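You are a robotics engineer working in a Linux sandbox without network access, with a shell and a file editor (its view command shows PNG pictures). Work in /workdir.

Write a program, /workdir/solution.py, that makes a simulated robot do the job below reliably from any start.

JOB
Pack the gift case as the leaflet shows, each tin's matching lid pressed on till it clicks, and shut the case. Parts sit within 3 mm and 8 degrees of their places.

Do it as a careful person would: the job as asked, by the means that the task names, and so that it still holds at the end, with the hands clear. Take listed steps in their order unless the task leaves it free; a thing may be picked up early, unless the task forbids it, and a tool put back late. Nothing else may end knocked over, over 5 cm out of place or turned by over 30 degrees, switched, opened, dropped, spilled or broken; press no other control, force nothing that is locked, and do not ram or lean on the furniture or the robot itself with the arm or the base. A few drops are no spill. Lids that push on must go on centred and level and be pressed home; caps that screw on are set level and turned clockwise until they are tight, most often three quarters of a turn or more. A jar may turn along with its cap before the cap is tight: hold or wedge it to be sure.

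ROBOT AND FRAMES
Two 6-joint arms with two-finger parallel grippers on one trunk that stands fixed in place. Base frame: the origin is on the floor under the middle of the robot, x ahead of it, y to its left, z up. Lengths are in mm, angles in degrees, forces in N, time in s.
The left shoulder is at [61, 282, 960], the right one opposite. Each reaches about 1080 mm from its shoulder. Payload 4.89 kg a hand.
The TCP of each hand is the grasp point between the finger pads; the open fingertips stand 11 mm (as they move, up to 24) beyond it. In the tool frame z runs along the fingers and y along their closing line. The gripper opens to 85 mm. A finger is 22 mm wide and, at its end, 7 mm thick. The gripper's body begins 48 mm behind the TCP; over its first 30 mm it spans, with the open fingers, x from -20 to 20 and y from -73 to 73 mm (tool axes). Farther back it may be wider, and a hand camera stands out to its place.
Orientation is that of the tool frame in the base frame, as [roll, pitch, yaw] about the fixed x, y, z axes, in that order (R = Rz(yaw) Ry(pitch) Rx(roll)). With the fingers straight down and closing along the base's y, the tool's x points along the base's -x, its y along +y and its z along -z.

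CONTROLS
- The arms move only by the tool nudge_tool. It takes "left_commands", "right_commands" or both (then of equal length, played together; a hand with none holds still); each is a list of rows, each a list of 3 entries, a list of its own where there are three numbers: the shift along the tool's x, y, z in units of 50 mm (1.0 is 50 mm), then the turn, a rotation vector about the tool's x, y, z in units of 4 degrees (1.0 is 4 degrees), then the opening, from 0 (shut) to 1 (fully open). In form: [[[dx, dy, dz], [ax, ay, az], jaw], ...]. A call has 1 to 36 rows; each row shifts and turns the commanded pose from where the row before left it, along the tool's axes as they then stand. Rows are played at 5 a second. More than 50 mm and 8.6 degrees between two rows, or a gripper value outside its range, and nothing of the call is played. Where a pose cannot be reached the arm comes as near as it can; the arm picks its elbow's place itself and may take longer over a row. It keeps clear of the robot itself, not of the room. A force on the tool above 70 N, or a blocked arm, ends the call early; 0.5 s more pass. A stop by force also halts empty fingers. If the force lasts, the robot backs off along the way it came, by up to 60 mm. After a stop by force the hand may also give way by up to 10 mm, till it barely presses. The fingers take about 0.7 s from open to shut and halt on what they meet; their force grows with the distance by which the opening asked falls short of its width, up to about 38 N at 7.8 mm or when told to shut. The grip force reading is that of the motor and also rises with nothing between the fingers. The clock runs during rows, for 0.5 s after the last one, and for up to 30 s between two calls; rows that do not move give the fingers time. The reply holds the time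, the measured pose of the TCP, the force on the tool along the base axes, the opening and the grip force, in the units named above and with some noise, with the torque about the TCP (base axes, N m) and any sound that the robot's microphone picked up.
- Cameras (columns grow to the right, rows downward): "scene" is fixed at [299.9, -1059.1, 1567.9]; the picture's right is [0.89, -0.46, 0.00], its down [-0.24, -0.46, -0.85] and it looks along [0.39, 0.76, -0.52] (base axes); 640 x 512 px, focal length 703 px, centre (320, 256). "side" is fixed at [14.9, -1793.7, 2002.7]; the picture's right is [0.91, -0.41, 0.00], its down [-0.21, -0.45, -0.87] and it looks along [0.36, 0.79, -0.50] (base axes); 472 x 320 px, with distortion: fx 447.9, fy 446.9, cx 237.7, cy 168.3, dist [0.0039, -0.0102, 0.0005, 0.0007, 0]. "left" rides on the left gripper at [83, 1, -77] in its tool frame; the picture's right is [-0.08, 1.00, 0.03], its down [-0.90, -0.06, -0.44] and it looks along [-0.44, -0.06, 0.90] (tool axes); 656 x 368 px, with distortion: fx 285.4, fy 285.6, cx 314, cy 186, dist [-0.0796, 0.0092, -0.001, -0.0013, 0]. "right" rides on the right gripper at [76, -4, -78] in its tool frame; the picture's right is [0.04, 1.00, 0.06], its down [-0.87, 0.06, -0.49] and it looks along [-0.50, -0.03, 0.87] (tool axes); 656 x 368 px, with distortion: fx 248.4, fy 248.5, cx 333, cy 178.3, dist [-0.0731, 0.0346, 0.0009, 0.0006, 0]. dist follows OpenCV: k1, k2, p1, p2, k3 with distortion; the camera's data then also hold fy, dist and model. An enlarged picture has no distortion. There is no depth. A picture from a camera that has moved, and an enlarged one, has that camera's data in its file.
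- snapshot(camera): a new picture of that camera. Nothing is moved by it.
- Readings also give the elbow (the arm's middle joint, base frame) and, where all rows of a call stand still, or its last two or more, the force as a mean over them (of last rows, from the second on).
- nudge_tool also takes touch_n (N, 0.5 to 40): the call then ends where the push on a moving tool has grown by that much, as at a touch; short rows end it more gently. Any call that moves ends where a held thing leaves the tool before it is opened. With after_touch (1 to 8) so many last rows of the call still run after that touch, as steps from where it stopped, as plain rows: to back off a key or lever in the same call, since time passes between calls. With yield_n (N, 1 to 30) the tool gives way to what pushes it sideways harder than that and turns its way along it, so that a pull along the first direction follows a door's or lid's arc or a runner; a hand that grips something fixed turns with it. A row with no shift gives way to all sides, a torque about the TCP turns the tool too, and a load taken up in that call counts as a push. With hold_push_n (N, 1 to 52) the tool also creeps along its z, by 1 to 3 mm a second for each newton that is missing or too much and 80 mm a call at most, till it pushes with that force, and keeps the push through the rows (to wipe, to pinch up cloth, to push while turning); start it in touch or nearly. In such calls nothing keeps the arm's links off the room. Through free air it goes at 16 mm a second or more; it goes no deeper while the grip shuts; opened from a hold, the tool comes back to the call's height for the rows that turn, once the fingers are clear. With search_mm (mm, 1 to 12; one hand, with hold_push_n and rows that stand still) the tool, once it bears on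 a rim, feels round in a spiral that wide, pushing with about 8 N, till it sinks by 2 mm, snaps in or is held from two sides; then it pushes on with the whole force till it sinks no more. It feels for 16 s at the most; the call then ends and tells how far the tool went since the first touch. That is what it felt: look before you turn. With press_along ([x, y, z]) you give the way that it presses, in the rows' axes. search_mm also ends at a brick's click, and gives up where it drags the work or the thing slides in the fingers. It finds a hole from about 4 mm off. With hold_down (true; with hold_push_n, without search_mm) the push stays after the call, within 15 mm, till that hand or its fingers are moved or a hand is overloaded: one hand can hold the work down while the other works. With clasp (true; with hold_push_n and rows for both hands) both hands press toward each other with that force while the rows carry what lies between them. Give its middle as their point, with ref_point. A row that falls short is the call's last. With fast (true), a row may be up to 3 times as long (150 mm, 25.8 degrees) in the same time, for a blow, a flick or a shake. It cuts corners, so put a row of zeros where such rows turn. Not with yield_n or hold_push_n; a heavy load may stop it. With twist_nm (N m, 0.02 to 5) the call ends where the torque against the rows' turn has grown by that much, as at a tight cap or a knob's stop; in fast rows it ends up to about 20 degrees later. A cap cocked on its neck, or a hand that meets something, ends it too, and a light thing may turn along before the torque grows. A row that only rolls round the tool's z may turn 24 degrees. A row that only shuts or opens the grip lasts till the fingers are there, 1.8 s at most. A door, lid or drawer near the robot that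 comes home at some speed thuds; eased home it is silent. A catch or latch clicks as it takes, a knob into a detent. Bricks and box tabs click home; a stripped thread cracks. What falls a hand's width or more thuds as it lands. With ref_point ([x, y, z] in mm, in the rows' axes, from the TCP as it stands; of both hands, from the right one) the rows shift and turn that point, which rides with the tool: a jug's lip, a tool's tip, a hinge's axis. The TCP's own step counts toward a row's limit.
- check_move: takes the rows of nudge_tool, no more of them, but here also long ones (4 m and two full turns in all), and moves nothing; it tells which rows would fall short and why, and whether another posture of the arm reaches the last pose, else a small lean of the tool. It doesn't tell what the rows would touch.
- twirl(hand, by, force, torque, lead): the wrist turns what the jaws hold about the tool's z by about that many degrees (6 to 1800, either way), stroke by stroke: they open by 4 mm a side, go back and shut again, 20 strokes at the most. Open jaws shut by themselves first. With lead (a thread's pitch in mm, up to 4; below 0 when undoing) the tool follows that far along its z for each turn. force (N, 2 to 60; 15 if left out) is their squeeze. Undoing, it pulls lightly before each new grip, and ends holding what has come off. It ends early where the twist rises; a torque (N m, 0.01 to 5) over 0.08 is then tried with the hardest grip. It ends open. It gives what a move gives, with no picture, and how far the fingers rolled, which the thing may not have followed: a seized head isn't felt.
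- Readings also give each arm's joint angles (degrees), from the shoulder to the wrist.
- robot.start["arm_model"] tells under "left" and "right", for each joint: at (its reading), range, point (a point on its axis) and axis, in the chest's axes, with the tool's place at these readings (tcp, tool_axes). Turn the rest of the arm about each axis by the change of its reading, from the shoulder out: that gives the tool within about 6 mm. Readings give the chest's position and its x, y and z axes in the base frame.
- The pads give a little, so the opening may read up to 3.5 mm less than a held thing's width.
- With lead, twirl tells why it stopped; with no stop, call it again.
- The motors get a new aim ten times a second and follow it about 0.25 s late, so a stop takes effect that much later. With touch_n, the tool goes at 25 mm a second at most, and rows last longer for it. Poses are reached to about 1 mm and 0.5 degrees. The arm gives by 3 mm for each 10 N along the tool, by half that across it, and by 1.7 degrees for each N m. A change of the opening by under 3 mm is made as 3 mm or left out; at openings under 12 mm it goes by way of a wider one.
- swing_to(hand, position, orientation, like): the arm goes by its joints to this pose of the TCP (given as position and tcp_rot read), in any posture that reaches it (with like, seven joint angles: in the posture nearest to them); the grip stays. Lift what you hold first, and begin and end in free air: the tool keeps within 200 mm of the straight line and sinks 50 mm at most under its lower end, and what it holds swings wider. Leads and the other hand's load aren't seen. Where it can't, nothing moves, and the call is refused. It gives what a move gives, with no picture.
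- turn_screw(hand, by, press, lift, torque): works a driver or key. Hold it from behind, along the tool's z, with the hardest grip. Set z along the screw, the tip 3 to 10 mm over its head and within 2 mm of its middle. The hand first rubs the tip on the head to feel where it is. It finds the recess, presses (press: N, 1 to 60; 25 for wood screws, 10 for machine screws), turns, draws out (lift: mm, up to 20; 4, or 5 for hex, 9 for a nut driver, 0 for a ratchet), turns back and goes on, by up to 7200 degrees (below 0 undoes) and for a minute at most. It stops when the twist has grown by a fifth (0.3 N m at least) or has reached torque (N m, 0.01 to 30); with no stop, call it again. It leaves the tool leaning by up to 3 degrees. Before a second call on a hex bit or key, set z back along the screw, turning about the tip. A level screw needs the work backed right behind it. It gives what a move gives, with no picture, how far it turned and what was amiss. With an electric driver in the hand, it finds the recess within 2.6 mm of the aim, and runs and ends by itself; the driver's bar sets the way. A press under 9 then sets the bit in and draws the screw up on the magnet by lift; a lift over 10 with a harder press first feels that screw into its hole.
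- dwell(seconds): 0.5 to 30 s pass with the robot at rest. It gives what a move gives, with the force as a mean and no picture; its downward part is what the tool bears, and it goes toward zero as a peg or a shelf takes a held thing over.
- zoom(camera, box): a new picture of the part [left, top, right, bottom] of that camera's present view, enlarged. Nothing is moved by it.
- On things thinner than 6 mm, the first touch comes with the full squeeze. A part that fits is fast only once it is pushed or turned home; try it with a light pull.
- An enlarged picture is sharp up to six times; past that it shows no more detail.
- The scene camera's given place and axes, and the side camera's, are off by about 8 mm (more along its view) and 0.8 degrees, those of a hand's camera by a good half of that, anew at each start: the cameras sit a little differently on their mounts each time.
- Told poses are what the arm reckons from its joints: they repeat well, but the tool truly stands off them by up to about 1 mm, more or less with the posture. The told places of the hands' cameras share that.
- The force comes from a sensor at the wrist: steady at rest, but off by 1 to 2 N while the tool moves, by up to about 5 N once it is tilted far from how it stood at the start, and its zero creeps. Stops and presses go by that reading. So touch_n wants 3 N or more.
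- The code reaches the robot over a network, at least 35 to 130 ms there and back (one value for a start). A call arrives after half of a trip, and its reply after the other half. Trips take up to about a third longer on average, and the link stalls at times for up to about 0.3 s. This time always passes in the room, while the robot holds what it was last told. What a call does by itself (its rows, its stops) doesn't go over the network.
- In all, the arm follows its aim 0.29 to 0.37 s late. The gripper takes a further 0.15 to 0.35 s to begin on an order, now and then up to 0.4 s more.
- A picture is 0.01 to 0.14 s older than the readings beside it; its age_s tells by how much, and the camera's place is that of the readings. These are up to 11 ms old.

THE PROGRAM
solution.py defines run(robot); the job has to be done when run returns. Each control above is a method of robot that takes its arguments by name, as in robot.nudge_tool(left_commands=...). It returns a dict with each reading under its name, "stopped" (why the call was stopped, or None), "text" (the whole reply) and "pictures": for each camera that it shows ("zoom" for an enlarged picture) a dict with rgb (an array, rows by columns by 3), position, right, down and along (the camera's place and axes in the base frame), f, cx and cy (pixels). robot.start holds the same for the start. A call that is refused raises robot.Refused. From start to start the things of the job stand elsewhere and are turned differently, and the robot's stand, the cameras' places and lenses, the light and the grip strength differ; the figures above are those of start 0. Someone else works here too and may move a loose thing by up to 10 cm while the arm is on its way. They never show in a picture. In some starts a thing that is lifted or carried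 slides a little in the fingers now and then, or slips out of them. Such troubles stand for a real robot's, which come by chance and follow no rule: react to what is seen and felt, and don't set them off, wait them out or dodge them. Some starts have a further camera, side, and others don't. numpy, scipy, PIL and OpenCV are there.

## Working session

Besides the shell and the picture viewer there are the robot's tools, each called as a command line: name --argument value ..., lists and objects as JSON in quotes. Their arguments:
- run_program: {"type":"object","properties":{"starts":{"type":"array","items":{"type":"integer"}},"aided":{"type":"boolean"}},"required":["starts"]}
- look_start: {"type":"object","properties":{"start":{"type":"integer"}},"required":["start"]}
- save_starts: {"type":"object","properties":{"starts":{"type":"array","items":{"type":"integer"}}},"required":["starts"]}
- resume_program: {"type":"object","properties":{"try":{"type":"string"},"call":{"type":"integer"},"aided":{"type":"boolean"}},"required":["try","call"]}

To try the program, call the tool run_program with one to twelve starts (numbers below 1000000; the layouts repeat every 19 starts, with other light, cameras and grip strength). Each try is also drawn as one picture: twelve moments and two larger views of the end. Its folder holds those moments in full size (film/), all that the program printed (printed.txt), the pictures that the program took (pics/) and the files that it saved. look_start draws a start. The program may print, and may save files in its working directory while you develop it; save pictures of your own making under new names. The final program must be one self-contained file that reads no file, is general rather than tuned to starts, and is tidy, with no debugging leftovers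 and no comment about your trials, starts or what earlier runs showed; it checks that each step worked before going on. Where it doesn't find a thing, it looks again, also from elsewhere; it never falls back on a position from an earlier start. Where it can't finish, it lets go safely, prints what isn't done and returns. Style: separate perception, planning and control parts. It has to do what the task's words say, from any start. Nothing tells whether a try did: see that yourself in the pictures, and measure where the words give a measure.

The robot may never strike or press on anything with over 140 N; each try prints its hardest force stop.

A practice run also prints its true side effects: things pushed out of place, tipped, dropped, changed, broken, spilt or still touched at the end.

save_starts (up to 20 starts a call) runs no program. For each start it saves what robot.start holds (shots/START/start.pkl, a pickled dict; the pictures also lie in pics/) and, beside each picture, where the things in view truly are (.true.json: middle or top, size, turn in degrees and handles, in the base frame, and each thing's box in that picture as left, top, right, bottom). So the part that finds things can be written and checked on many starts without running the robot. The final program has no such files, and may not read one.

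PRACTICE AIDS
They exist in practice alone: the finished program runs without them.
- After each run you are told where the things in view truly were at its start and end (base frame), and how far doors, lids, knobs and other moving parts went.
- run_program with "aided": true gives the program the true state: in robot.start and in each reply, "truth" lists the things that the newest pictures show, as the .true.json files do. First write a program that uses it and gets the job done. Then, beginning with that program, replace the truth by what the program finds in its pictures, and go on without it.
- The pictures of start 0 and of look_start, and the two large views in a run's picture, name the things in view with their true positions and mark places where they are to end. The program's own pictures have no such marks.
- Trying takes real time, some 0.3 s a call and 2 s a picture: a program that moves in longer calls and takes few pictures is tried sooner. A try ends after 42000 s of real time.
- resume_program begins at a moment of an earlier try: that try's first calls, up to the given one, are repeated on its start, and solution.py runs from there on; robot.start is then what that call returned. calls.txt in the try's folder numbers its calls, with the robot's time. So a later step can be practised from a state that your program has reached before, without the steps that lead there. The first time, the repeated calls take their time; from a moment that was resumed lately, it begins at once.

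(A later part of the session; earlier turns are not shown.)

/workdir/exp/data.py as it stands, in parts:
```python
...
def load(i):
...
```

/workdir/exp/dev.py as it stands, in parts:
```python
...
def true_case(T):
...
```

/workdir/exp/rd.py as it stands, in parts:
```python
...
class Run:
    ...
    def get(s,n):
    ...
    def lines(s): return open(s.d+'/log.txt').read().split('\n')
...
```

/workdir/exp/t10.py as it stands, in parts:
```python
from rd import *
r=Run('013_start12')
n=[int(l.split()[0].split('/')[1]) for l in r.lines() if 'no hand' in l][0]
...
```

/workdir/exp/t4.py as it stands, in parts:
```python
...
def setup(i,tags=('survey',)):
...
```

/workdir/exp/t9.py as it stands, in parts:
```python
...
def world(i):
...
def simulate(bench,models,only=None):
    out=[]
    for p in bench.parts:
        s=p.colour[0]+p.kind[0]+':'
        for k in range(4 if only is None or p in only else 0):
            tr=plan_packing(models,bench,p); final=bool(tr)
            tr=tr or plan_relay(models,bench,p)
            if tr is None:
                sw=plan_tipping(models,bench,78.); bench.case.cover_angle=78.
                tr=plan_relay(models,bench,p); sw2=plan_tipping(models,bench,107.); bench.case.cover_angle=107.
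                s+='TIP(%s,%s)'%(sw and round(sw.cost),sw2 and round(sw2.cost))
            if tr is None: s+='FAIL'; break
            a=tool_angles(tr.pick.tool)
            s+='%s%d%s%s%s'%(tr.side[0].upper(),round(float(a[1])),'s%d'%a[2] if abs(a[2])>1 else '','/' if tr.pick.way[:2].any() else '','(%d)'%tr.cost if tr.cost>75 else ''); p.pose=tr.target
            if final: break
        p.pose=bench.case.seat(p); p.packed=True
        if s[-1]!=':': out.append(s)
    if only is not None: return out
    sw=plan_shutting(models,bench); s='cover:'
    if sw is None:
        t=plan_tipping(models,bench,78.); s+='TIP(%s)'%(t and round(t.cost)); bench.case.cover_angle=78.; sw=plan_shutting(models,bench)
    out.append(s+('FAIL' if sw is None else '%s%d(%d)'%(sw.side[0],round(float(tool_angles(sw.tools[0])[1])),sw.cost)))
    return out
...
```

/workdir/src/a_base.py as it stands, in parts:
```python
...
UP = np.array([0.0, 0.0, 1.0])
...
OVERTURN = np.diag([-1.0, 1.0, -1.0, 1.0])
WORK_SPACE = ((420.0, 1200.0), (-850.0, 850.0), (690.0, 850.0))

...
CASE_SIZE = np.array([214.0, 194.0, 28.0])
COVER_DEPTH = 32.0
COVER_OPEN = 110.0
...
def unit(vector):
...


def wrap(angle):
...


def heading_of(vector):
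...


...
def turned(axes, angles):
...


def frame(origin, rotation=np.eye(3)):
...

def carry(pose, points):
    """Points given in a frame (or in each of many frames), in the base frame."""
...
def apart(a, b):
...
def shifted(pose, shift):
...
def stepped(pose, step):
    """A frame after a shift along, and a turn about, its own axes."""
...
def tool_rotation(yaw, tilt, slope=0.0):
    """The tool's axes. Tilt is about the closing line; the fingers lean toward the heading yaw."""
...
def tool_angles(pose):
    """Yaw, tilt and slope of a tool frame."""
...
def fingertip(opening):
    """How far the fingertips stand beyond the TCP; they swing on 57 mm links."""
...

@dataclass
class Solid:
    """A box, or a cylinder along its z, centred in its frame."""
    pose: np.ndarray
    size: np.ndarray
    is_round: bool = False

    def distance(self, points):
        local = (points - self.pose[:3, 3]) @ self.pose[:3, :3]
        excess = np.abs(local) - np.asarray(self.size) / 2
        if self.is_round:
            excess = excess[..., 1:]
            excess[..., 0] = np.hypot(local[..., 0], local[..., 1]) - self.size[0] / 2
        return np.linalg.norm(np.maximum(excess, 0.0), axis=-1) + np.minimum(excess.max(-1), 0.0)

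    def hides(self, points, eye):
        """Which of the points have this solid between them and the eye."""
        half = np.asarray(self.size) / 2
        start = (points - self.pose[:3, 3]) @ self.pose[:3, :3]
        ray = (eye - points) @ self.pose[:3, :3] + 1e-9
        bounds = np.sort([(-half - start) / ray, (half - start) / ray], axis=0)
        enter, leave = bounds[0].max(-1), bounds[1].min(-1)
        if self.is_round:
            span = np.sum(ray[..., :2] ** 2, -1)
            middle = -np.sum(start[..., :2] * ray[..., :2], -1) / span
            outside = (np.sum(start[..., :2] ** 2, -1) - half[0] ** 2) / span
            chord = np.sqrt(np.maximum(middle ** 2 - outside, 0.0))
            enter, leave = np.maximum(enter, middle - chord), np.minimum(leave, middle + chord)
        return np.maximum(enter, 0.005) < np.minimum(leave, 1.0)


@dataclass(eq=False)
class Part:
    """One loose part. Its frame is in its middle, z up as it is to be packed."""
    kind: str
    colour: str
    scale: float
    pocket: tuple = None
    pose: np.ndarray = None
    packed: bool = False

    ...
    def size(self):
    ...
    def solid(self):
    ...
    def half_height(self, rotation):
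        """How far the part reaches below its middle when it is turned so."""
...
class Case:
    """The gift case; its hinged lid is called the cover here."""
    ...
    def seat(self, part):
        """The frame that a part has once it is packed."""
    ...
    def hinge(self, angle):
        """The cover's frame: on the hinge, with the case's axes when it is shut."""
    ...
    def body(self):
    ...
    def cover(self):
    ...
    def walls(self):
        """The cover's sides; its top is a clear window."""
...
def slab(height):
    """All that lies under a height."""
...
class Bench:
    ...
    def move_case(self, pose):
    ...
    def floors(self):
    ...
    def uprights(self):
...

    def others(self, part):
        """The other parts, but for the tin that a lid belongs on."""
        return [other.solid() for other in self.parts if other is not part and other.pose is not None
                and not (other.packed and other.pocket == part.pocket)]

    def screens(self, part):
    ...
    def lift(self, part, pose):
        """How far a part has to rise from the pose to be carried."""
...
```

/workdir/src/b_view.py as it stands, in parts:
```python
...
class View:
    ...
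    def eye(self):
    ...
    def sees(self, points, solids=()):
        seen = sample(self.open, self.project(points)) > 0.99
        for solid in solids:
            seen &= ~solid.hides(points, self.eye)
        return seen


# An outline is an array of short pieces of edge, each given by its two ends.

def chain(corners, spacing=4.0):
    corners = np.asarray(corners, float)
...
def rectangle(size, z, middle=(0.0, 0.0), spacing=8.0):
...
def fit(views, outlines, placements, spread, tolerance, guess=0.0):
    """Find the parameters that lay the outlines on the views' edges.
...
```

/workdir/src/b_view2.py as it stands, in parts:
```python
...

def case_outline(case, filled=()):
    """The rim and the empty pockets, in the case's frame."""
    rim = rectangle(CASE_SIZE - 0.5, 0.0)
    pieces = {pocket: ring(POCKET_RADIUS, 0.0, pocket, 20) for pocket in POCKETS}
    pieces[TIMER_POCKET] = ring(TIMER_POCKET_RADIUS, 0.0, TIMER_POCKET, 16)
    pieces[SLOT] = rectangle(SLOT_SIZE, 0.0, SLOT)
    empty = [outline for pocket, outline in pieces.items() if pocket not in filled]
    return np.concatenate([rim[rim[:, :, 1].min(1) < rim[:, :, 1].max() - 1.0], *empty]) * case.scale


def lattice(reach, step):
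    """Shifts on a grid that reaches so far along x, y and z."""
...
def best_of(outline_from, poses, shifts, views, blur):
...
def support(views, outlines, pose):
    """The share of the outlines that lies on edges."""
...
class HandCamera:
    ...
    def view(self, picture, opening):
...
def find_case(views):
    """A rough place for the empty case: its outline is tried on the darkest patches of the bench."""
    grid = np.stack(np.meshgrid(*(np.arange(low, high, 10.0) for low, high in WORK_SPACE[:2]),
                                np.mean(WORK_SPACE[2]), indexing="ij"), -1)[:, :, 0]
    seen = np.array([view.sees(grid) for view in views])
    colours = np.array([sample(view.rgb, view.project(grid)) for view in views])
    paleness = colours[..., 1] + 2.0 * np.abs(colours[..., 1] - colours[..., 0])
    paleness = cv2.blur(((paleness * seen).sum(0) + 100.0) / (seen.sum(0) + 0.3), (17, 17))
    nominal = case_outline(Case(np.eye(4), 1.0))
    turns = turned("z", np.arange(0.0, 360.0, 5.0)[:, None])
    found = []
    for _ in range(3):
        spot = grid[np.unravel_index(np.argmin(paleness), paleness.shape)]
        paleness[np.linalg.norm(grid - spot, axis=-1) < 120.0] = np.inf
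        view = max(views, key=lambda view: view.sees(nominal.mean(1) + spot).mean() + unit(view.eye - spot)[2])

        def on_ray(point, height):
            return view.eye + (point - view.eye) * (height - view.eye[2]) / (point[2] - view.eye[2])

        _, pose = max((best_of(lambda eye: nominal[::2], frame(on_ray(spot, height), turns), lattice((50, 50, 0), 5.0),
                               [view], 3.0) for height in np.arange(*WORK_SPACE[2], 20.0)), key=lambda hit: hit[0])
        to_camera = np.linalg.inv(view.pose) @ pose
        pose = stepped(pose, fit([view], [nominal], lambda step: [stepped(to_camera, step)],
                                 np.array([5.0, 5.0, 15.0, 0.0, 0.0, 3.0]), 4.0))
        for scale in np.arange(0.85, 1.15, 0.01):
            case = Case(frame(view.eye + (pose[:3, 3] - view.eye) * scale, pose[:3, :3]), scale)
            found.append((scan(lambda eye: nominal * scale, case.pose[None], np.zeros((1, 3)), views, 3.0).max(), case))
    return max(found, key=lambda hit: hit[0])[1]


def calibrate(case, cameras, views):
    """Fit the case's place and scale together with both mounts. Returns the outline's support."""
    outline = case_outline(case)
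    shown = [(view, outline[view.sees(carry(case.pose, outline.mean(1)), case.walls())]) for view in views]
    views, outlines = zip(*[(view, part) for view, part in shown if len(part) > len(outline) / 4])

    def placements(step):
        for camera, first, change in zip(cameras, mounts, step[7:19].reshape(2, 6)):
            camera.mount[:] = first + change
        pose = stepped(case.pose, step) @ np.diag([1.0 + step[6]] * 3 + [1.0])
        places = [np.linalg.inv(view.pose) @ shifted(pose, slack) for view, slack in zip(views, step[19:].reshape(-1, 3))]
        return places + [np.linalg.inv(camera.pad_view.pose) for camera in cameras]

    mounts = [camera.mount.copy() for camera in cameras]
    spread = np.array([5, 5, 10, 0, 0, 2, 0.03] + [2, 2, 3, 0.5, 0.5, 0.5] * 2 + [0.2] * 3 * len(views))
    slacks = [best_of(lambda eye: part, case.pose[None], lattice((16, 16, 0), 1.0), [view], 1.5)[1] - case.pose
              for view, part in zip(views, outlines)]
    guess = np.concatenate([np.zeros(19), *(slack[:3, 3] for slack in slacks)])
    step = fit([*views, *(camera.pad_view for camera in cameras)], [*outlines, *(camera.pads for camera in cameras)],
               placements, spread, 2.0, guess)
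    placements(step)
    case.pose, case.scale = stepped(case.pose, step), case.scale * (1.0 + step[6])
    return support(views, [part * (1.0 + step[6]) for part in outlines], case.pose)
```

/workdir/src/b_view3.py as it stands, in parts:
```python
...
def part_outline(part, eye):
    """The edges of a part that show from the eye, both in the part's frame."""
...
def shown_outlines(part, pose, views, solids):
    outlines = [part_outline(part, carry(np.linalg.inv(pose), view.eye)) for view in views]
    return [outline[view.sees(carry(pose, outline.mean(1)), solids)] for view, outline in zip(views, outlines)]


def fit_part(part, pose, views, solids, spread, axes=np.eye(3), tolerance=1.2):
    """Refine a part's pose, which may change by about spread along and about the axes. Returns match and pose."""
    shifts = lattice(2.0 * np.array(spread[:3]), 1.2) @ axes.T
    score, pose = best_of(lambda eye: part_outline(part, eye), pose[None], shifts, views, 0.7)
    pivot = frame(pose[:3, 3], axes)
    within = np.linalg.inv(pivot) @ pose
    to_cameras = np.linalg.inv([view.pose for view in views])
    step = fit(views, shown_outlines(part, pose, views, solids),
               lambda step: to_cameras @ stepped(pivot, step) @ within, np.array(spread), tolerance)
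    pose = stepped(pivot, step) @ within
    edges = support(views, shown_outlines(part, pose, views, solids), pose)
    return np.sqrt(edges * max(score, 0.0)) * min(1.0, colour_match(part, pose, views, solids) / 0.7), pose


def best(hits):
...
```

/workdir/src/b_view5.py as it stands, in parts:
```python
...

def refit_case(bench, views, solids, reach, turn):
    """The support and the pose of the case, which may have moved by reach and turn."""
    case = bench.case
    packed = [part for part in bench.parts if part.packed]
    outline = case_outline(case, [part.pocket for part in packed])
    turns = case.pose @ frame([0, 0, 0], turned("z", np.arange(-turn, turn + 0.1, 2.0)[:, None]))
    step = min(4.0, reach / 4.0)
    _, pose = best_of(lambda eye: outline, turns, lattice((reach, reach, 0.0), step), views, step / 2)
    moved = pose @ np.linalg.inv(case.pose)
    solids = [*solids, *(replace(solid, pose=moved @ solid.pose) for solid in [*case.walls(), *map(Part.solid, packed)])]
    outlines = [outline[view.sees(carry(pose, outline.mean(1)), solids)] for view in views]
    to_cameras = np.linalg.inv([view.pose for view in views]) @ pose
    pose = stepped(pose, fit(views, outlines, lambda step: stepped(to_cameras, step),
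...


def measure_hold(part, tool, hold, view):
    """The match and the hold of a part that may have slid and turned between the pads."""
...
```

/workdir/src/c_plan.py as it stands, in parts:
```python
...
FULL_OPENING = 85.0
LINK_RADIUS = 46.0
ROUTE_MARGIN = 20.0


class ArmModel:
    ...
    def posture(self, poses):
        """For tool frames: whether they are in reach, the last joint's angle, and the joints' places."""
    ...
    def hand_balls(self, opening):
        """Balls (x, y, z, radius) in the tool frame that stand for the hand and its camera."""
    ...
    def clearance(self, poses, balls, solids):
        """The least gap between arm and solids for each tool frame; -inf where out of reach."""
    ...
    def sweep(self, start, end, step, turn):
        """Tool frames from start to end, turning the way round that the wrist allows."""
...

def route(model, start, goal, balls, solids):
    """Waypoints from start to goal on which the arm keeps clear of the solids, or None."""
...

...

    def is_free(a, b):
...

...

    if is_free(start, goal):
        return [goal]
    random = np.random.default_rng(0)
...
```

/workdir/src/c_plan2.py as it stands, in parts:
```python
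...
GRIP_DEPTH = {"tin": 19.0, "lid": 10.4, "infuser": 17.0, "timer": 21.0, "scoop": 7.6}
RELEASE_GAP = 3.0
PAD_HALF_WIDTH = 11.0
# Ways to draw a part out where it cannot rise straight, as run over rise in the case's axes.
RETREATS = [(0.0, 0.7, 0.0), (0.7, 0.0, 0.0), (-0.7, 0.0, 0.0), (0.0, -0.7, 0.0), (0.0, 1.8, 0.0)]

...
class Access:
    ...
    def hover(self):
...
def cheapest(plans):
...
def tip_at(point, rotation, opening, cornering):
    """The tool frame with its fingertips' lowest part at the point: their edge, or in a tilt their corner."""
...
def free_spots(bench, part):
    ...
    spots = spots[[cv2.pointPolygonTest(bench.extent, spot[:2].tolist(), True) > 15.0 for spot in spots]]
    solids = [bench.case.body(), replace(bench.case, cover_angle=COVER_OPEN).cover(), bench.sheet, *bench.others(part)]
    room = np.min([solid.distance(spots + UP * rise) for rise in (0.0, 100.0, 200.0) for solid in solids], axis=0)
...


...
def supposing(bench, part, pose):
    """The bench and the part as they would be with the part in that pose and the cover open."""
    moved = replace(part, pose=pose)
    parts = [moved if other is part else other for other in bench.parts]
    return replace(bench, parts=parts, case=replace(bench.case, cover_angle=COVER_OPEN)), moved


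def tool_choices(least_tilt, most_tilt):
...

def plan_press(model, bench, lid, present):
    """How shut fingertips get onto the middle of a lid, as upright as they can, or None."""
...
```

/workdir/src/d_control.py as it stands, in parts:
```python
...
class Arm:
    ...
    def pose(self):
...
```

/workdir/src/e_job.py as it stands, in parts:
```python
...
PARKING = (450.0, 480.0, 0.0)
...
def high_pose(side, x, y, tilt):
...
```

View /workdir/view/m.png

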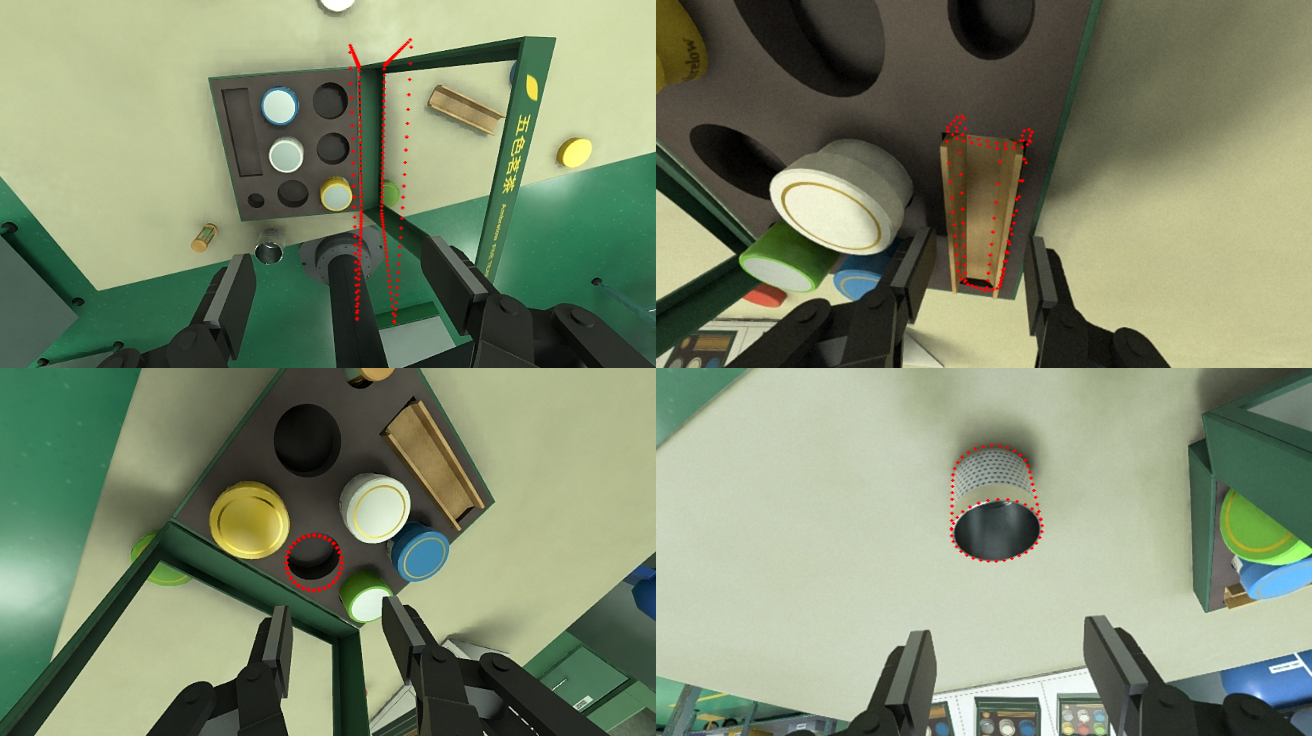

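```bash
cd /workdir
python - <<'EOF'
s=open('src/c_plan2.py').read()
s=s[:s.index("def plan_press")]
open('src/c_plan2.py','w').write(s)
open('src/c_plan3.py','w').write('''@dataclass
class Stroke:
    """Tool frames for empty fingers: one in free air, the one where they set to work, and their way on from there."""
    cost: float
    side: str
    tools: np.ndarray


def plan_touch(models, bench, point, shifts, solids, present):
    """A stroke of shut fingertips through the point plus each shift, as upright as they can be, or None."""
    yaw, tilt, rotations = tool_choices(-45.0, 50.0)
    yaw, tilt = np.concatenate([yaw, yaw]), np.concatenate([tilt, 1.3 * tilt])
    rotations = np.concatenate([rotations, tool_rotation(yaw[:len(rotations)], 0.0, tilt[:len(rotations)])])
    tools = shifted(tip_at(point, rotations, 0.0, 12.0), np.array(shifts)[:, None])
    strokes = []
    for side, model in models.items():
        room = np.min([model.clearance(frames, model.hand_balls(0.0), solids) for frames in tools], axis=0)
        costs = (np.abs(tilt) + 0.1 * np.abs(wrap(yaw - tool_angles(present[side])[0]))
                 + 0.02 * apart(present[side], tools[0, 0]) + 2.0 * np.maximum(15.0 - room, 0.0))
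        costs[(room < 2.0) | ~model.posture(shifted(tools[1], -20.0 * UP))[0]] = np.inf
        strokes += [Stroke(costs.min(), side, tools[:, np.argmin(costs)])] * bool(np.isfinite(costs.min()))
    return cheapest(strokes)


def plan_drag(models, bench, part, present):
    """A stroke on a flat part's top that draws it out from under the open cover, or None."""
    def awkwardness(direction):
        end = part.pose[:3, 3] + DRAG * direction
        room = min(solid.distance(end) for solid in [bench.sheet, *bench.others(part)]) - part.size[0] / 2
        inside = cv2.pointPolygonTest(bench.extent, end[:2].tolist(), True)
        return 3.0 * max(25.0 - room, 0.0) + 2.0 * max(-inside, 0.0) - 60.0 * direction @ bench.case.pose[:3, 1]

    direction = min(turned("z", np.arange(-60.0, 61.0, 15.0)[:, None]) @ bench.case.pose[:3, 1], key=awkwardness)
    point = part.pose[:3, 3] + UP * part.half_height(part.pose) + 0.25 * part.size[1] * direction * part.is_round
    shifts = [UP * bench.lift(part, part.pose) + DRAG * direction, np.zeros(3), DRAG * direction]
    return plan_touch(models, bench, point, shifts, [*bench.floors(), *bench.uprights(), *bench.others(part)], present)


def plan_shutting(models, bench):
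    """A stroke of open fingers astride the cover's upper edge that leads it nearly down, or None."""
    case = bench.case
    hinges = np.array([case.hinge(angle) for angle in np.arange(case.cover_angle + 4.5, 13.0, -3.0)])
    strokes = []
    for across, askew, facing, tilt, slope in itertools.product(
            (0.0, -45.0, 45.0, -80.0, 80.0), (0, -15, 15), (1, -1), range(-40, 41, 10), range(-24, 25, 8)):
        rotation = tool_rotation(heading_of(facing * case.pose[:3, 0]) + askew, tilt, slope)
        pad = [0.0, facing * FULL_OPENING / 2, fingertip(FULL_OPENING) - 18.0]
        edge = carry(hinges, np.array([across, -CASE_SIZE[1], COVER_DEPTH]) * case.scale)
        tools = frame(np.vstack([edge[0] - 50.0 * rotation[:, 2], edge]) - rotation @ pad, rotation)
        strokes += [Stroke(0.2 * abs(across) + abs(askew) + 0.5 * abs(tilt) + abs(slope), side, tools)
                    for side, model in models.items() if model.posture(tools)[0].all()]
    return next((stroke for stroke in sorted(strokes, key=lambda stroke: stroke.cost)
                 if leads_by_fingers(models[stroke.side], bench, stroke.tools)), None)


def leads_by_fingers(model, bench, tools):
    """Whether the hand comes in clear of the cover and then meets it with nothing but the fingers."""
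    hand, pushed = model.hand_balls(FULL_OPENING), replace(bench.case)
    if (model.clearance(tools, hand, [bench.sheet, slab(bench.skyline)]).min() < 8.0
            or model.clearance(model.sweep(tools[0], tools[1], 8.0, 5.0), hand, [pushed.cover()]).min() < 6.0):
        return False
    for tool in tools[:, None]:
        for _ in range(12):
            pushed.cover_angle -= 0.5 * (model.clearance(tool, hand, [pushed.cover()])[0] < 0.0)
        if model.clearance(tool, hand[hand[:, 2] < fingertip(FULL_OPENING) - 50.0], [pushed.cover()])[0] < 6.0:
            return False
    return True


def lowered(model, bench, part, balls, poses):
    """The tool frames of a carry, each as low as what lies under and beside the hand and its load allows."""
    drops = np.arange(0.0, 120.0, 4.0)
    tried = shifted(poses[:, None], -drops[:, None] * UP).reshape(-1, 4, 4)
    room = model.clearance(tried, balls, [*bench.floors(), *bench.uprights(), *bench.others(part, True)])
    free = np.cumprod(room.reshape(len(poses), -1) > CARRY_GAP, axis=1).sum(1)
    drop = np.pad(drops[np.maximum(free - 1, 0)], 1, mode="edge")
    return shifted(poses, -np.min([drop[:-2], drop[1:-1], drop[2:]], axis=0)[:, None] * UP)


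def plan_carry(model, bench, part, balls, start, hover, goal):
    """Tool frames on which a load goes out toward hover and on to the goal, or None.

    It goes round other parts rather than over them, and no higher than it must.
    """
    ways = [route(model, hover, goal, balls, bench.surroundings())]
    middle = model.sweep(hover, goal, 10.0, 3.0)
    middle, aside = middle[len(middle) // 2], unit(np.cross(goal[:3, 3] - hover[:3, 3], UP))
    for offset in (-40.0, 40.0, -90.0, 90.0, -150.0, 150.0) if apart(hover, goal) > 100.0 else ():
        via = shifted(middle, aside * offset)
        if cv2.pointPolygonTest(bench.extent, via[:2, 3].tolist(), True) > 20.0:
            ways.append(route(model, hover, goal, balls, bench.surroundings(), via))
    chosen, least = None, np.inf
    for way in filter(None, ways):
        corners = [start, hover, *way]
        poses = np.concatenate([model.sweep(a, b, 14.0, 6.0) for a, b in zip(corners, corners[1:])])
        poses = lowered(model, bench, part, balls, poses)
        steps = np.linalg.norm(np.diff(poses[:, :3, 3], axis=0), axis=1)
        cost = steps @ (poses[1:, 2, 3] - bench.case.table - 0.6 * part.size[2])
        if cost < least:
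            chosen, least = poses, cost
    return chosen


''')
s=open('src/c_plan.py').read()
s=s.replace("def route(model, start, goal, balls, solids):","def route(model, start, goal, balls, solids, via=None):")
s=s.replace('''    if is_free(start, goal):
''','''    if via is not None:
        return [via, goal] if is_free(start, via) and is_free(via, goal) else None
    if is_free(start, goal):
''').replace("ROUTE_MARGIN = 20.0\n","")
open('src/c_plan.py','w').write(s)
s=open('src/c_plan2.py').read()
s=s.replace("RELEASE_GAP = 3.0\n","RELEASE_GAP = 3.0\nCARRY_GAP = 11.0\nDRAG = 50.0\n")
s=s.replace("replace(bench.case, cover_angle=COVER_OPEN).cover(), bench.sheet,","*bench.uprights(),")
s=s.replace('''    """The bench and the part as they would be with the part in that pose and the cover open."""
    moved = replace(part, pose=pose)
    parts = [moved if other is part else other for other in bench.parts]
    return replace(bench, parts=parts, case=replace(bench.case, cover_angle=COVER_OPEN)), moved
''','''    """The bench and the part as they would be with the part in that pose."""
    moved = replace(part, pose=pose)
    return replace(bench, parts=[moved if other is part else other for other in bench.parts]), moved
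''')
open('src/c_plan2.py','w').write(s)
s=open('src/a_base.py').read()
s=s.replace('''    def others(self, part):
        """The other parts, but for the tin that a lid belongs on."""
        return [other.solid() for other in self.parts if other is not part and other.pose is not None
                and not (other.packed and other.pocket == part.pocket)]
''','''    def surroundings(self):
        """What an arm in free air keeps its margin from."""
        return [slab(self.skyline + 6.0 - ROUTE_MARGIN), *self.uprights()]

    def others(self, part, with_mate=False):
        """The other parts; the mate is the one that shares the part's pocket."""
        return [other.solid() for other in self.parts if other is not part and other.pose is not None
                and (with_mate or not other.packed or other.pocket != part.pocket)]
''').replace("WORK_SPACE =","ROUTE_MARGIN = 20.0\nWORK_SPACE =")
open('src/a_base.py','w').write(s)

s=open('exp/t9.py').read()
a=s.index("            if tr is None:\n"); b=s.index("            if tr is None: s+='FAIL'")
s=s[:a]+'''            if tr is None:
                sw=plan_drag(models,bench,p,{h:high_pose(h,*PARKING) for h in models})
                s+='DRAG(%s)'%(sw and np.round(tool_angles(sw.tools[0])))
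                if sw: p.pose=shifted(p.pose,(sw.tools[2]-sw.tools[1])[:3,3]); continue
'''+s[b:]
a=s.index("    sw=plan_shutting"); b=s.index("    return out\nif")
s=s[:a]+'''    sw=plan_shutting(models,bench)
    out.append('cover:'+('FAIL' if sw is None else '%s%s(%d)'%(sw.side[0],np.round(tool_angles(sw.tools[0])[1:]),sw.cost)))
'''+s[b:]
open('exp/t9.py','w').write(s)
EOF
cd exp; export OMP_NUM_THREADS=1 OPENBLAS_NUM_THREADS=1; python t9.py 12; python - <<'EOF'
from t9 import *
for i in range(19):
    b,m=world(i); sw=plan_shutting(m,b); print(i,'FAIL' if sw is None else '%s%s(%d)'%(sw.side[0],np.round(tool_angles(sw.tools[0])[1:]).astype(int),sw.cost),end='; ')
EOF
```

```text
12 wt:L-35 yt:L5 rt:R10 gt:R15 gl:DRAG([-0. 50.  0.])R35/(93) ws:R10 cover:r[-0.  0.](0) 8s
0 l[10  0](5); 1 l[10  0](5); 2 l[ 0 16](16); 3 l[ 0 16](16); 4 r[  0 -24](24); 5 r[10  0](5); 6 l[20  0](10); 7 r[30  0](24); 8 l[-20   0](10); 9 l[  0 -16](16); 10 r[20  0](10); 11 r[-20   8](27); 12 r[0 0](0); 13 l[10  0](5); 14 l[ 0 16](16); 15 l[10  0](5); 16 l[  0 -24](24); 17 r[0 0](0); 18 r[-20   0](10); 
```

```bash
cd /workdir && python - <<'EOF'
s=open('src/b_view2.py').read()
a=s.index("def case_outline"); b=s.index("    pieces = {pocket")
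s=s[:a]+'''def case_outline(case, eye, filled=()):
    """The rim and the empty pockets, in the case's frame. Of a wall that faces the eye, the foot shows best."""
    rim = rectangle(CASE_SIZE - 0.5, 0.0)
    outward = np.trunc(rim.mean(1) / (CASE_SIZE / 2 - 0.5))
    sight = carry(np.linalg.inv(case.pose), eye) / case.scale - rim.mean(1)
    rim[np.sum(sight * outward, 1) > 0.0, :, 2] = -CASE_SIZE[2]
'''+s[b:]
s=s.replace("nominal = case_outline(Case(np.eye(4), 1.0))","nominal = case_outline(Case(np.eye(4), 1.0), UP)")
s=s.replace('''    outline = case_outline(case)
    shown = [(view, outline[view.sees(carry(case.pose, outline.mean(1)), case.walls())]) for view in views]
    views, outlines = zip(*[(view, part) for view, part in shown if len(part) > len(outline) / 4])
''','''    whole = {view: case_outline(case, view.eye) for view in views}
    shown = {view: view.shown(whole[view], case.pose, case.walls()) for view in views}
    views, outlines = zip(*[(view, shown[view]) for view in views if len(shown[view]) > len(whole[view]) / 4])
''')
open('src/b_view2.py','w').write(s)
s=open('src/b_view.py').read()
s=s.replace('''        return seen

''','''        return seen

    def shown(self, outline, pose, solids):
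        return outline[self.sees(carry(pose, outline.mean(1)), solids)]

''',1)
open('src/b_view.py','w').write(s)
s=open('src/b_view3.py').read()
a=s.index("    outlines = [part_outline(part, carry(np.linalg.inv(pose), view.eye))"); b=s.index("def fit_part")
s=s[:a]+'''    return [view.shown(part_outline(part, carry(np.linalg.inv(pose), view.eye)), pose, solids) for view in views]


'''+s[b:]
open('src/b_view3.py','w').write(s)
s=open('src/b_view5.py').read()
a=s.index("def refit_case"); b=s.index("def measure_hold")
s=s[:a]+'''def packed_outline(case, packed, view, solids):
    """What a view shows of the case and the parts in it, in the case's frame."""
    seated = {part: Solid(case.seat(part), part.size, part.is_round) for part in packed}
    solids = [*solids, *case.walls()]
    pieces = [view.shown(case_outline(case, view.eye, [part.pocket for part in packed]), case.pose,
                         [*solids, *seated.values()])]
    for part, solid in seated.items():
        screens = [*solids, case.body(), *(seated[other] for other in packed if other is not part)]
        pieces.append(carry(np.linalg.inv(case.pose) @ solid.pose, shown_outlines(part, solid.pose, [view], screens)[0]))
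    return np.concatenate(pieces)


def refit_case(bench, views, solids=(), reach=0.0, turn=0.0):
    """The support and the pose of the partly packed case, which may have moved by reach and turn."""
    case, packed = replace(bench.case), [part for part in bench.parts if part.packed]
    for step in (4.0, 1.0) if reach else ():
        outline = case_outline(case, views[0].eye, [part.pocket for part in packed])
        tops = [carry(np.linalg.inv(case.pose) @ case.seat(part), part_outline(part, 1000.0 * UP)) for part in packed]
        turns = case.pose @ frame([0, 0, 0], turned("z", np.arange(-turn, turn + 0.1, step / 2)[:, None]))
        _, case.pose = best_of(lambda eye: np.concatenate([outline, *tops])[::2], turns,
                               lattice((reach, reach, 0.0), step), views, 0.6 * step)
        reach, turn = 5.0, 2.0
    outlines = [packed_outline(case, packed, view, solids) for view in views]
    to_cameras = np.linalg.inv([view.pose for view in views]) @ case.pose
    pose = stepped(case.pose, fit(views, outlines, lambda step: stepped(to_cameras, step),
                                  np.array([0.5, 0.5, 0.1, 0.0, 0.0, 0.1]), 1.0))
    return support(views, outlines, pose), pose


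'''+s[b:]
s=s.replace('''        outline = case_outline(case, views[0].eye, [part.pocket for part in packed])
''','').replace('''lambda eye: np.concatenate([outline, *tops])[::2], turns,
                               lattice''','''outline_from, turns, lattice''').replace('''    for step in (4.0, 1.0) if reach else ():
        tops = [carry(np.linalg.inv(case.pose) @ case.seat(part), part_outline(part, 1000.0 * UP)) for part in packed]
''','''    local = Case(np.eye(4), case.scale)
    tops = [carry(local.seat(part), part_outline(part, 1000.0 * UP)) for part in packed]

    def outline_from(eye):
        return np.concatenate([case_outline(local, eye, [part.pocket for part in packed]), *tops])[::2]

    for step in (4.0, 1.0) if reach else ():
''')
open('src/b_view5.py','w').write(s)
EOF
cd exp; export OMP_NUM_THREADS=1 OPENBLAS_NUM_THREADS=1; cat > t11.py <<'EOF'
from rd import *
for name,last in (('011_start9',99),('013_start9',51),('013_start12',200)):
    r=Run(name); ns=[int(l.split()[0].split('/')[1]) for l in r.lines() if ' case ' in l and 'TROU' not in l]; P0=r.get(9)['bench'].case.pose; out=[]
    for n in [n for n in ns if n<=last]:
        e=r.get(n); b=e['bench']; b.move_case(P0); p=e['P'][e['load']]
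        _,hold=measure_hold(p,e['tool'],e['hold'],e['view'])
        m,P=refit_case(b,[e['view']],[Solid(e['tool']@np.linalg.inv(hold),p.size+3,p.is_round)])
        out.append('%d%s %s %.2f %s'%(n,e['side'][0],p.colour[0]+p.kind[0],m,np.round((P@np.linalg.inv(P0)@b.case.seat(p)-b.case.seat(p))[:3,3],1)))
    print(name,' | '.join(out).replace('  ',' '))
EOF
python t11.py & cat > t12.py <<'EOF'
from t4 import *
E=[]
for i in range(19):
    L,T,cams=setup(i); tc=true_case(T); V=[l['view'] for l in L if l['tag']=='survey']
    case=find_case(V); s=calibrate(case,list(cams.values()),V); c=case
    E.append(np.r_[c.pose[:3,3]-tc.pose[:3,3],wrap(heading_of(c.pose[:3,0])-heading_of(tc.pose[:3,0])),100*(c.scale/tc.scale-1),s])
print(np.mean(E,0),np.std(E,0),np.abs(E).max(0),np.min(E,0)[-1])
C=pickle.load(open('calib.pkl','rb')); E=[]
for i in range(19):
    tc=true_case(__import__('t9').D[i][0]); E.append(np.r_[C[i][0][:3,3]-tc.pose[:3,3],100*(C[i][1]/tc.scale-1)])
print('old',np.mean(E,0),np.std(E,0),np.abs(E).max(0))
EOF
python t12.py; wait
```

```text
011_start9 10l wt 0.91 [-0.3 0.2 -0.1] | 12l bt 0.75 [-0.5 -0.1 -0.2] | 14l yt 0.65 [-0.7 0.9 -0.1] | 16l rt 0.67 [-0.7 0.7 -0.1] | 18l gt 0.63 [-1.1 0.3 0. ] | 20r wl 0.66 [-0.2 -0.4 0.2] | 22r bl 0.69 [-0.7 -0.1 0.2] | 24r yl 0.67 [-0.3 -0.8 0.2] | 26r rl 0.69 [-0.2 -0.7 0. ]
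013_start9 11l wt 0.88 [ 0.1 0.2 -0.2] | 15l bt 0.81 [-0.1 -0.1 -0.1] | 19l yt 0.69 [-0.4 0.8 -0.1] | 23l rt 0.70 [-0.4 0.8 -0.1] | 27l gt 0.80 [0.1 0.7 0.1] | 31r wl 0.70 [-0.3 0.9 0.2] | 35r bl 0.56 [0.2 1.5 0.1] | 39r yl 0.67 [-0.1 1.3 0.2] | 43r rl 0.65 [1. 1.5 0. ] | 47r gl 0.52 [0. 1.2 0. ] | 48r gl 0.54 [-0.2 1.2 0. ] | 49r gl 0.65 [-0.1 1.4 -0. ] | 50r gl 0.50 [-0.1 1.1 -0. ] | 51r gl 0.53 [-0.1 1.1 -0. ]
013_start12 11l wt 0.81 [-0.6 -1. -0.1] | 20r bt 0.85 [ 0.2 -0.4 0. ] | 24l yt 0.68 [-1. -0.6 -0.1] | 107r gt 0.67 [-0.4 -0.8 0. ] | 111r wl 0.75 [ 0.1 -0.1 0. ] | 115r bl 0.73 [ 0.3 0.3 -0.1] | 119r yl 0.65 [ 0.7 -0.6 0.2] | 199r ws 0.60 [ 0.4 -0.1 0. ]
[ 0.26  0.1   0.4   0.02 -0.14  0.86] [0.51 0.56 0.46 0.32 0.13 0.03] [1.62 1.03 1.34 0.48 0.44 0.9 ] 0.7898327192017499
old [ 0.16 -0.05 -0.24  0.06] [0.51 0.54 0.39 0.12] [1.44 1.46 0.93 0.28]
```

```bash
cd /workdir && wc -l src/*.py && cat src/a_base.py
```

```text
  267 src/a_base.py
  208 src/b_view.py
  132 src/b_view2.py
  170 src/b_view3.py
   59 src/b_view4.py
   48 src/b_view5.py
  118 src/c_plan.py
  201 src/c_plan2.py
  103 src/c_plan3.py
  130 src/d_control.py
  348 src/e_job.py
 1784 total
"""Pack the five-teas gift case as its leaflet shows, and shut it.

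The file has five parts: shared geometry, perception, planning, control and
the job itself. Lengths are in mm, angles in degrees, frames are 4x4 matrices.
"""
import itertools
from contextlib import contextmanager
from dataclasses import dataclass, replace

import cv2
import numpy as np
from scipy.spatial.transform import Rotation

# =============================================================================
# Geometry and the product's proportions
# =============================================================================

UP = np.array([0.0, 0.0, 1.0])
FINGERS_DOWN = np.diag([-1.0, 1.0, -1.0])
OVERTURN = np.diag([-1.0, 1.0, -1.0, 1.0])
ROUTE_MARGIN = 20.0
WORK_SPACE = ((420.0, 1200.0), (-850.0, 850.0), (690.0, 850.0))

# Nominal sizes; the true ones are these times one scale, which is measured.
# The case's frame lies in the middle of the insert's top, y toward the hinge.
CASE_SIZE = np.array([214.0, 194.0, 28.0])
COVER_DEPTH = 32.0
COVER_OPEN = 110.0
POCKETS = [(x, y) for y in (58.0, -8.0) for x in (-66.0, 0.0, 66.0)]
POCKET_RADIUS = 23.75
POCKET_DEPTH = 22.0
TIMER_POCKET = (72.0, -66.0)
TIMER_POCKET_RADIUS = 12.75
SLOT = (-30.0, -66.0)
SLOT_SIZE = (123.0, 35.0)
SLOT_DEPTH = 9.0
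PART_SIZE = {"tin": (46.0, 46.0, 46.0), "lid": (51.2, 51.2, 12.0), "infuser": (46.0, 46.0, 44.0),
             "timer": (24.0, 24.0, 50.0), "scoop": (120.0, 32.0, 18.0)}
LID_PLATE = 2.0
LID_PLAY = 1.5
COLOURS = ("white", "blue", "yellow", "red", "green")


def unit(vector):
    return vector / np.maximum(np.linalg.norm(vector, axis=-1, keepdims=True), 1e-9)


def wrap(angle):
    return (angle + 180.0) % 360.0 - 180.0


def heading_of(vector):
    return np.degrees(np.arctan2(vector[..., 1], vector[..., 0]))


def angle_between(a, b):
    return np.degrees(np.arccos(np.clip(np.sum(unit(a) * unit(b), axis=-1), -1.0, 1.0)))


def turned(axes, angles):
    return Rotation.from_euler(axes, angles, degrees=True).as_matrix()


def frame(origin, rotation=np.eye(3)):
    origin = np.asarray(origin, float)
    result = np.zeros(np.broadcast_shapes(origin.shape[:-1], rotation.shape[:-2]) + (4, 4))
    result[..., :3, :3], result[..., :3, 3], result[..., 3, 3] = rotation, origin, 1.0
    return result


def carry(pose, points):
    """Points given in a frame (or in each of many frames), in the base frame."""
    moved = np.asarray(points, float) @ np.swapaxes(pose[..., :3, :3], -1, -2)
    return moved + (pose[..., None, :3, 3] if np.ndim(points) > 1 else pose[..., :3, 3])


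def apart(a, b):
    return np.linalg.norm(a[:3, 3] - b[:3, 3])


def shifted(pose, shift):
    return frame(pose[..., :3, 3] + shift, pose[..., :3, :3])


def stepped(pose, step):
    """A frame after a shift along, and a turn about, its own axes."""
    return pose @ frame(step[:3], Rotation.from_rotvec(step[3:6], degrees=True).as_matrix())


def tool_rotation(yaw, tilt, slope=0.0):
    """The tool's axes. Tilt is about the closing line; the fingers lean toward the heading yaw."""
    return turned("ZXY", np.stack(np.broadcast_arrays(yaw, slope, -tilt), -1)) @ FINGERS_DOWN


def tool_angles(pose):
    """Yaw, tilt and slope of a tool frame."""
    angles = Rotation.from_matrix(pose[..., :3, :3] @ FINGERS_DOWN).as_euler("ZXY", degrees=True)
    return angles[..., 0], -angles[..., 2], angles[..., 1]


def fingertip(opening):
    """How far the fingertips stand beyond the TCP; they swing on 57 mm links."""
    return 24.3 - 57.15 * (1.0 - np.sqrt(1.0 - (opening / 114.3 - 0.1) ** 2))


@dataclass
class Solid:
    """A box, or a cylinder along its z, centred in its frame."""
    pose: np.ndarray
    size: np.ndarray
    is_round: bool = False

    def distance(self, points):
        local = (points - self.pose[:3, 3]) @ self.pose[:3, :3]
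        excess = np.abs(local) - np.asarray(self.size) / 2
        if self.is_round:
            excess = excess[..., 1:]
            excess[..., 0] = np.hypot(local[..., 0], local[..., 1]) - self.size[0] / 2
        return np.linalg.norm(np.maximum(excess, 0.0), axis=-1) + np.minimum(excess.max(-1), 0.0)

    def hides(self, points, eye):
        """Which of the points have this solid between them and the eye."""
        half = np.asarray(self.size) / 2
        start = (points - self.pose[:3, 3]) @ self.pose[:3, :3]
        ray = (eye - points) @ self.pose[:3, :3] + 1e-9
        bounds = np.sort([(-half - start) / ray, (half - start) / ray], axis=0)
        enter, leave = bounds[0].max(-1), bounds[1].min(-1)
        if self.is_round:
            span = np.sum(ray[..., :2] ** 2, -1)
            middle = -np.sum(start[..., :2] * ray[..., :2], -1) / span
            outside = (np.sum(start[..., :2] ** 2, -1) - half[0] ** 2) / span
            chord = np.sqrt(np.maximum(middle ** 2 - outside, 0.0))
            enter, leave = np.maximum(enter, middle - chord), np.minimum(leave, middle + chord)
        return np.maximum(enter, 0.005) < np.minimum(leave, 1.0)


@dataclass(eq=False)
class Part:
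    """One loose part. Its frame is in its middle, z up as it is to be packed."""
    kind: str
    colour: str
    scale: float
    pocket: tuple = None
    pose: np.ndarray = None
    packed: bool = False

    def __str__(self):
        return f"{self.colour} {self.kind}"

    @property
    def size(self):
        return np.array(PART_SIZE[self.kind]) * self.scale

    @property
    def is_round(self):
        return self.kind != "scoop"

    def solid(self):
        return Solid(self.pose, self.size, self.is_round)

    def half_height(self, rotation):
        """How far the part reaches below its middle when it is turned so."""
        upward = np.abs(rotation[..., 2, :3])
        if self.is_round:
            level = np.hypot(upward[..., 0], upward[..., 1])
            return (level * self.size[0] + upward[..., 2] * self.size[2]) / 2
        return upward @ self.size / 2


@dataclass
class Case:
    """The gift case; its hinged lid is called the cover here."""
    pose: np.ndarray
    scale: float
    cover_angle: float = COVER_OPEN

    @property
    def top(self):
        return self.pose[2, 3]

    @property
    def table(self):
        return self.top - CASE_SIZE[2] * self.scale

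    def at(self, x, y, z):
        """The frame at a nominal place of the case."""
        return self.pose @ frame(np.array([x, y, z]) * self.scale)

    def seat(self, part):
        """The frame that a part has once it is packed."""
        half = PART_SIZE[part.kind][2] / 2
        if part.kind == "lid":
            return self.at(*part.pocket, PART_SIZE["tin"][2] - POCKET_DEPTH + LID_PLATE - half)
        return self.at(*part.pocket, half - (POCKET_DEPTH if part.is_round else SLOT_DEPTH))

    def seats(self, part):
        """Whether a part is where it belongs."""
        seat = self.seat(part)
        askew = 0.0 if part.is_round else abs(90.0 - angle_between(part.pose[:3, 0], seat[:3, 1]))
        return apart(part.pose, seat) < 3.0 and max(askew, angle_between(part.pose[:3, 2], UP)) < 6.0

    def hinge(self, angle):
        """The cover's frame: on the hinge, with the case's axes when it is shut."""
        return self.at(0.0, CASE_SIZE[1] / 2, 0.0) @ frame([0, 0, 0], turned("x", -angle))

    def body(self):
        return Solid(self.at(0.0, 0.0, -CASE_SIZE[2] / 2), CASE_SIZE * self.scale)

    def cover(self):
        size = np.array([*CASE_SIZE[:2], COVER_DEPTH]) * self.scale
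        return Solid(self.hinge(self.cover_angle) @ frame(size * [0.0, -0.5, 0.5]), size)

    def walls(self):
        """The cover's sides; its top is a clear window."""
        cover = self.cover()
        return [Solid(cover.pose @ frame(cover.size * axis * side), cover.size * (1.0 - 0.98 * axis))
                for axis in np.eye(3)[:2] for side in (-0.49, 0.49)]


def slab(height):
    """All that lies under a height."""
    return Solid(frame([0.0, 0.0, height - 500.0]), np.array([6000.0, 6000.0, 1000.0]))


@dataclass
class Bench:
    """What is known of the things on the bench. extent is a polygon that surely lies on its top."""
    case: Case
    sheet: Solid
    parts: list
    extent: np.ndarray = None

    @property
    def skyline(self):
        """The height that neither loose nor packed parts stand above."""
        return self.case.table + 54.0 * self.case.scale

    def move_case(self, pose):
        self.case.pose = pose
        for part in self.parts:
            if part.packed:
                part.pose = self.case.seat(part)

    def floors(self):
        return [slab(self.case.table), self.case.body()]

    def uprights(self):
        return [self.case.cover(), self.sheet]

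    def surroundings(self):
        """What an arm in free air keeps its margin from."""
        return [slab(self.skyline + 6.0 - ROUTE_MARGIN), *self.uprights()]

    def others(self, part, with_mate=False):
        """The other parts; the mate is the one that shares the part's pocket."""
        return [other.solid() for other in self.parts if other is not part and other.pose is not None
                and (with_mate or not other.packed or other.pocket != part.pocket)]

    def screens(self, part):
        """What may hide a part from sight."""
        return [self.case.body(), *self.case.walls(), self.sheet, *self.others(part)]

    def lift(self, part, pose):
        """How far a part has to rise from the pose to be carried."""
        return max(30.0, self.skyline + 9.0 - pose[2, 3] + part.half_height(pose))
```

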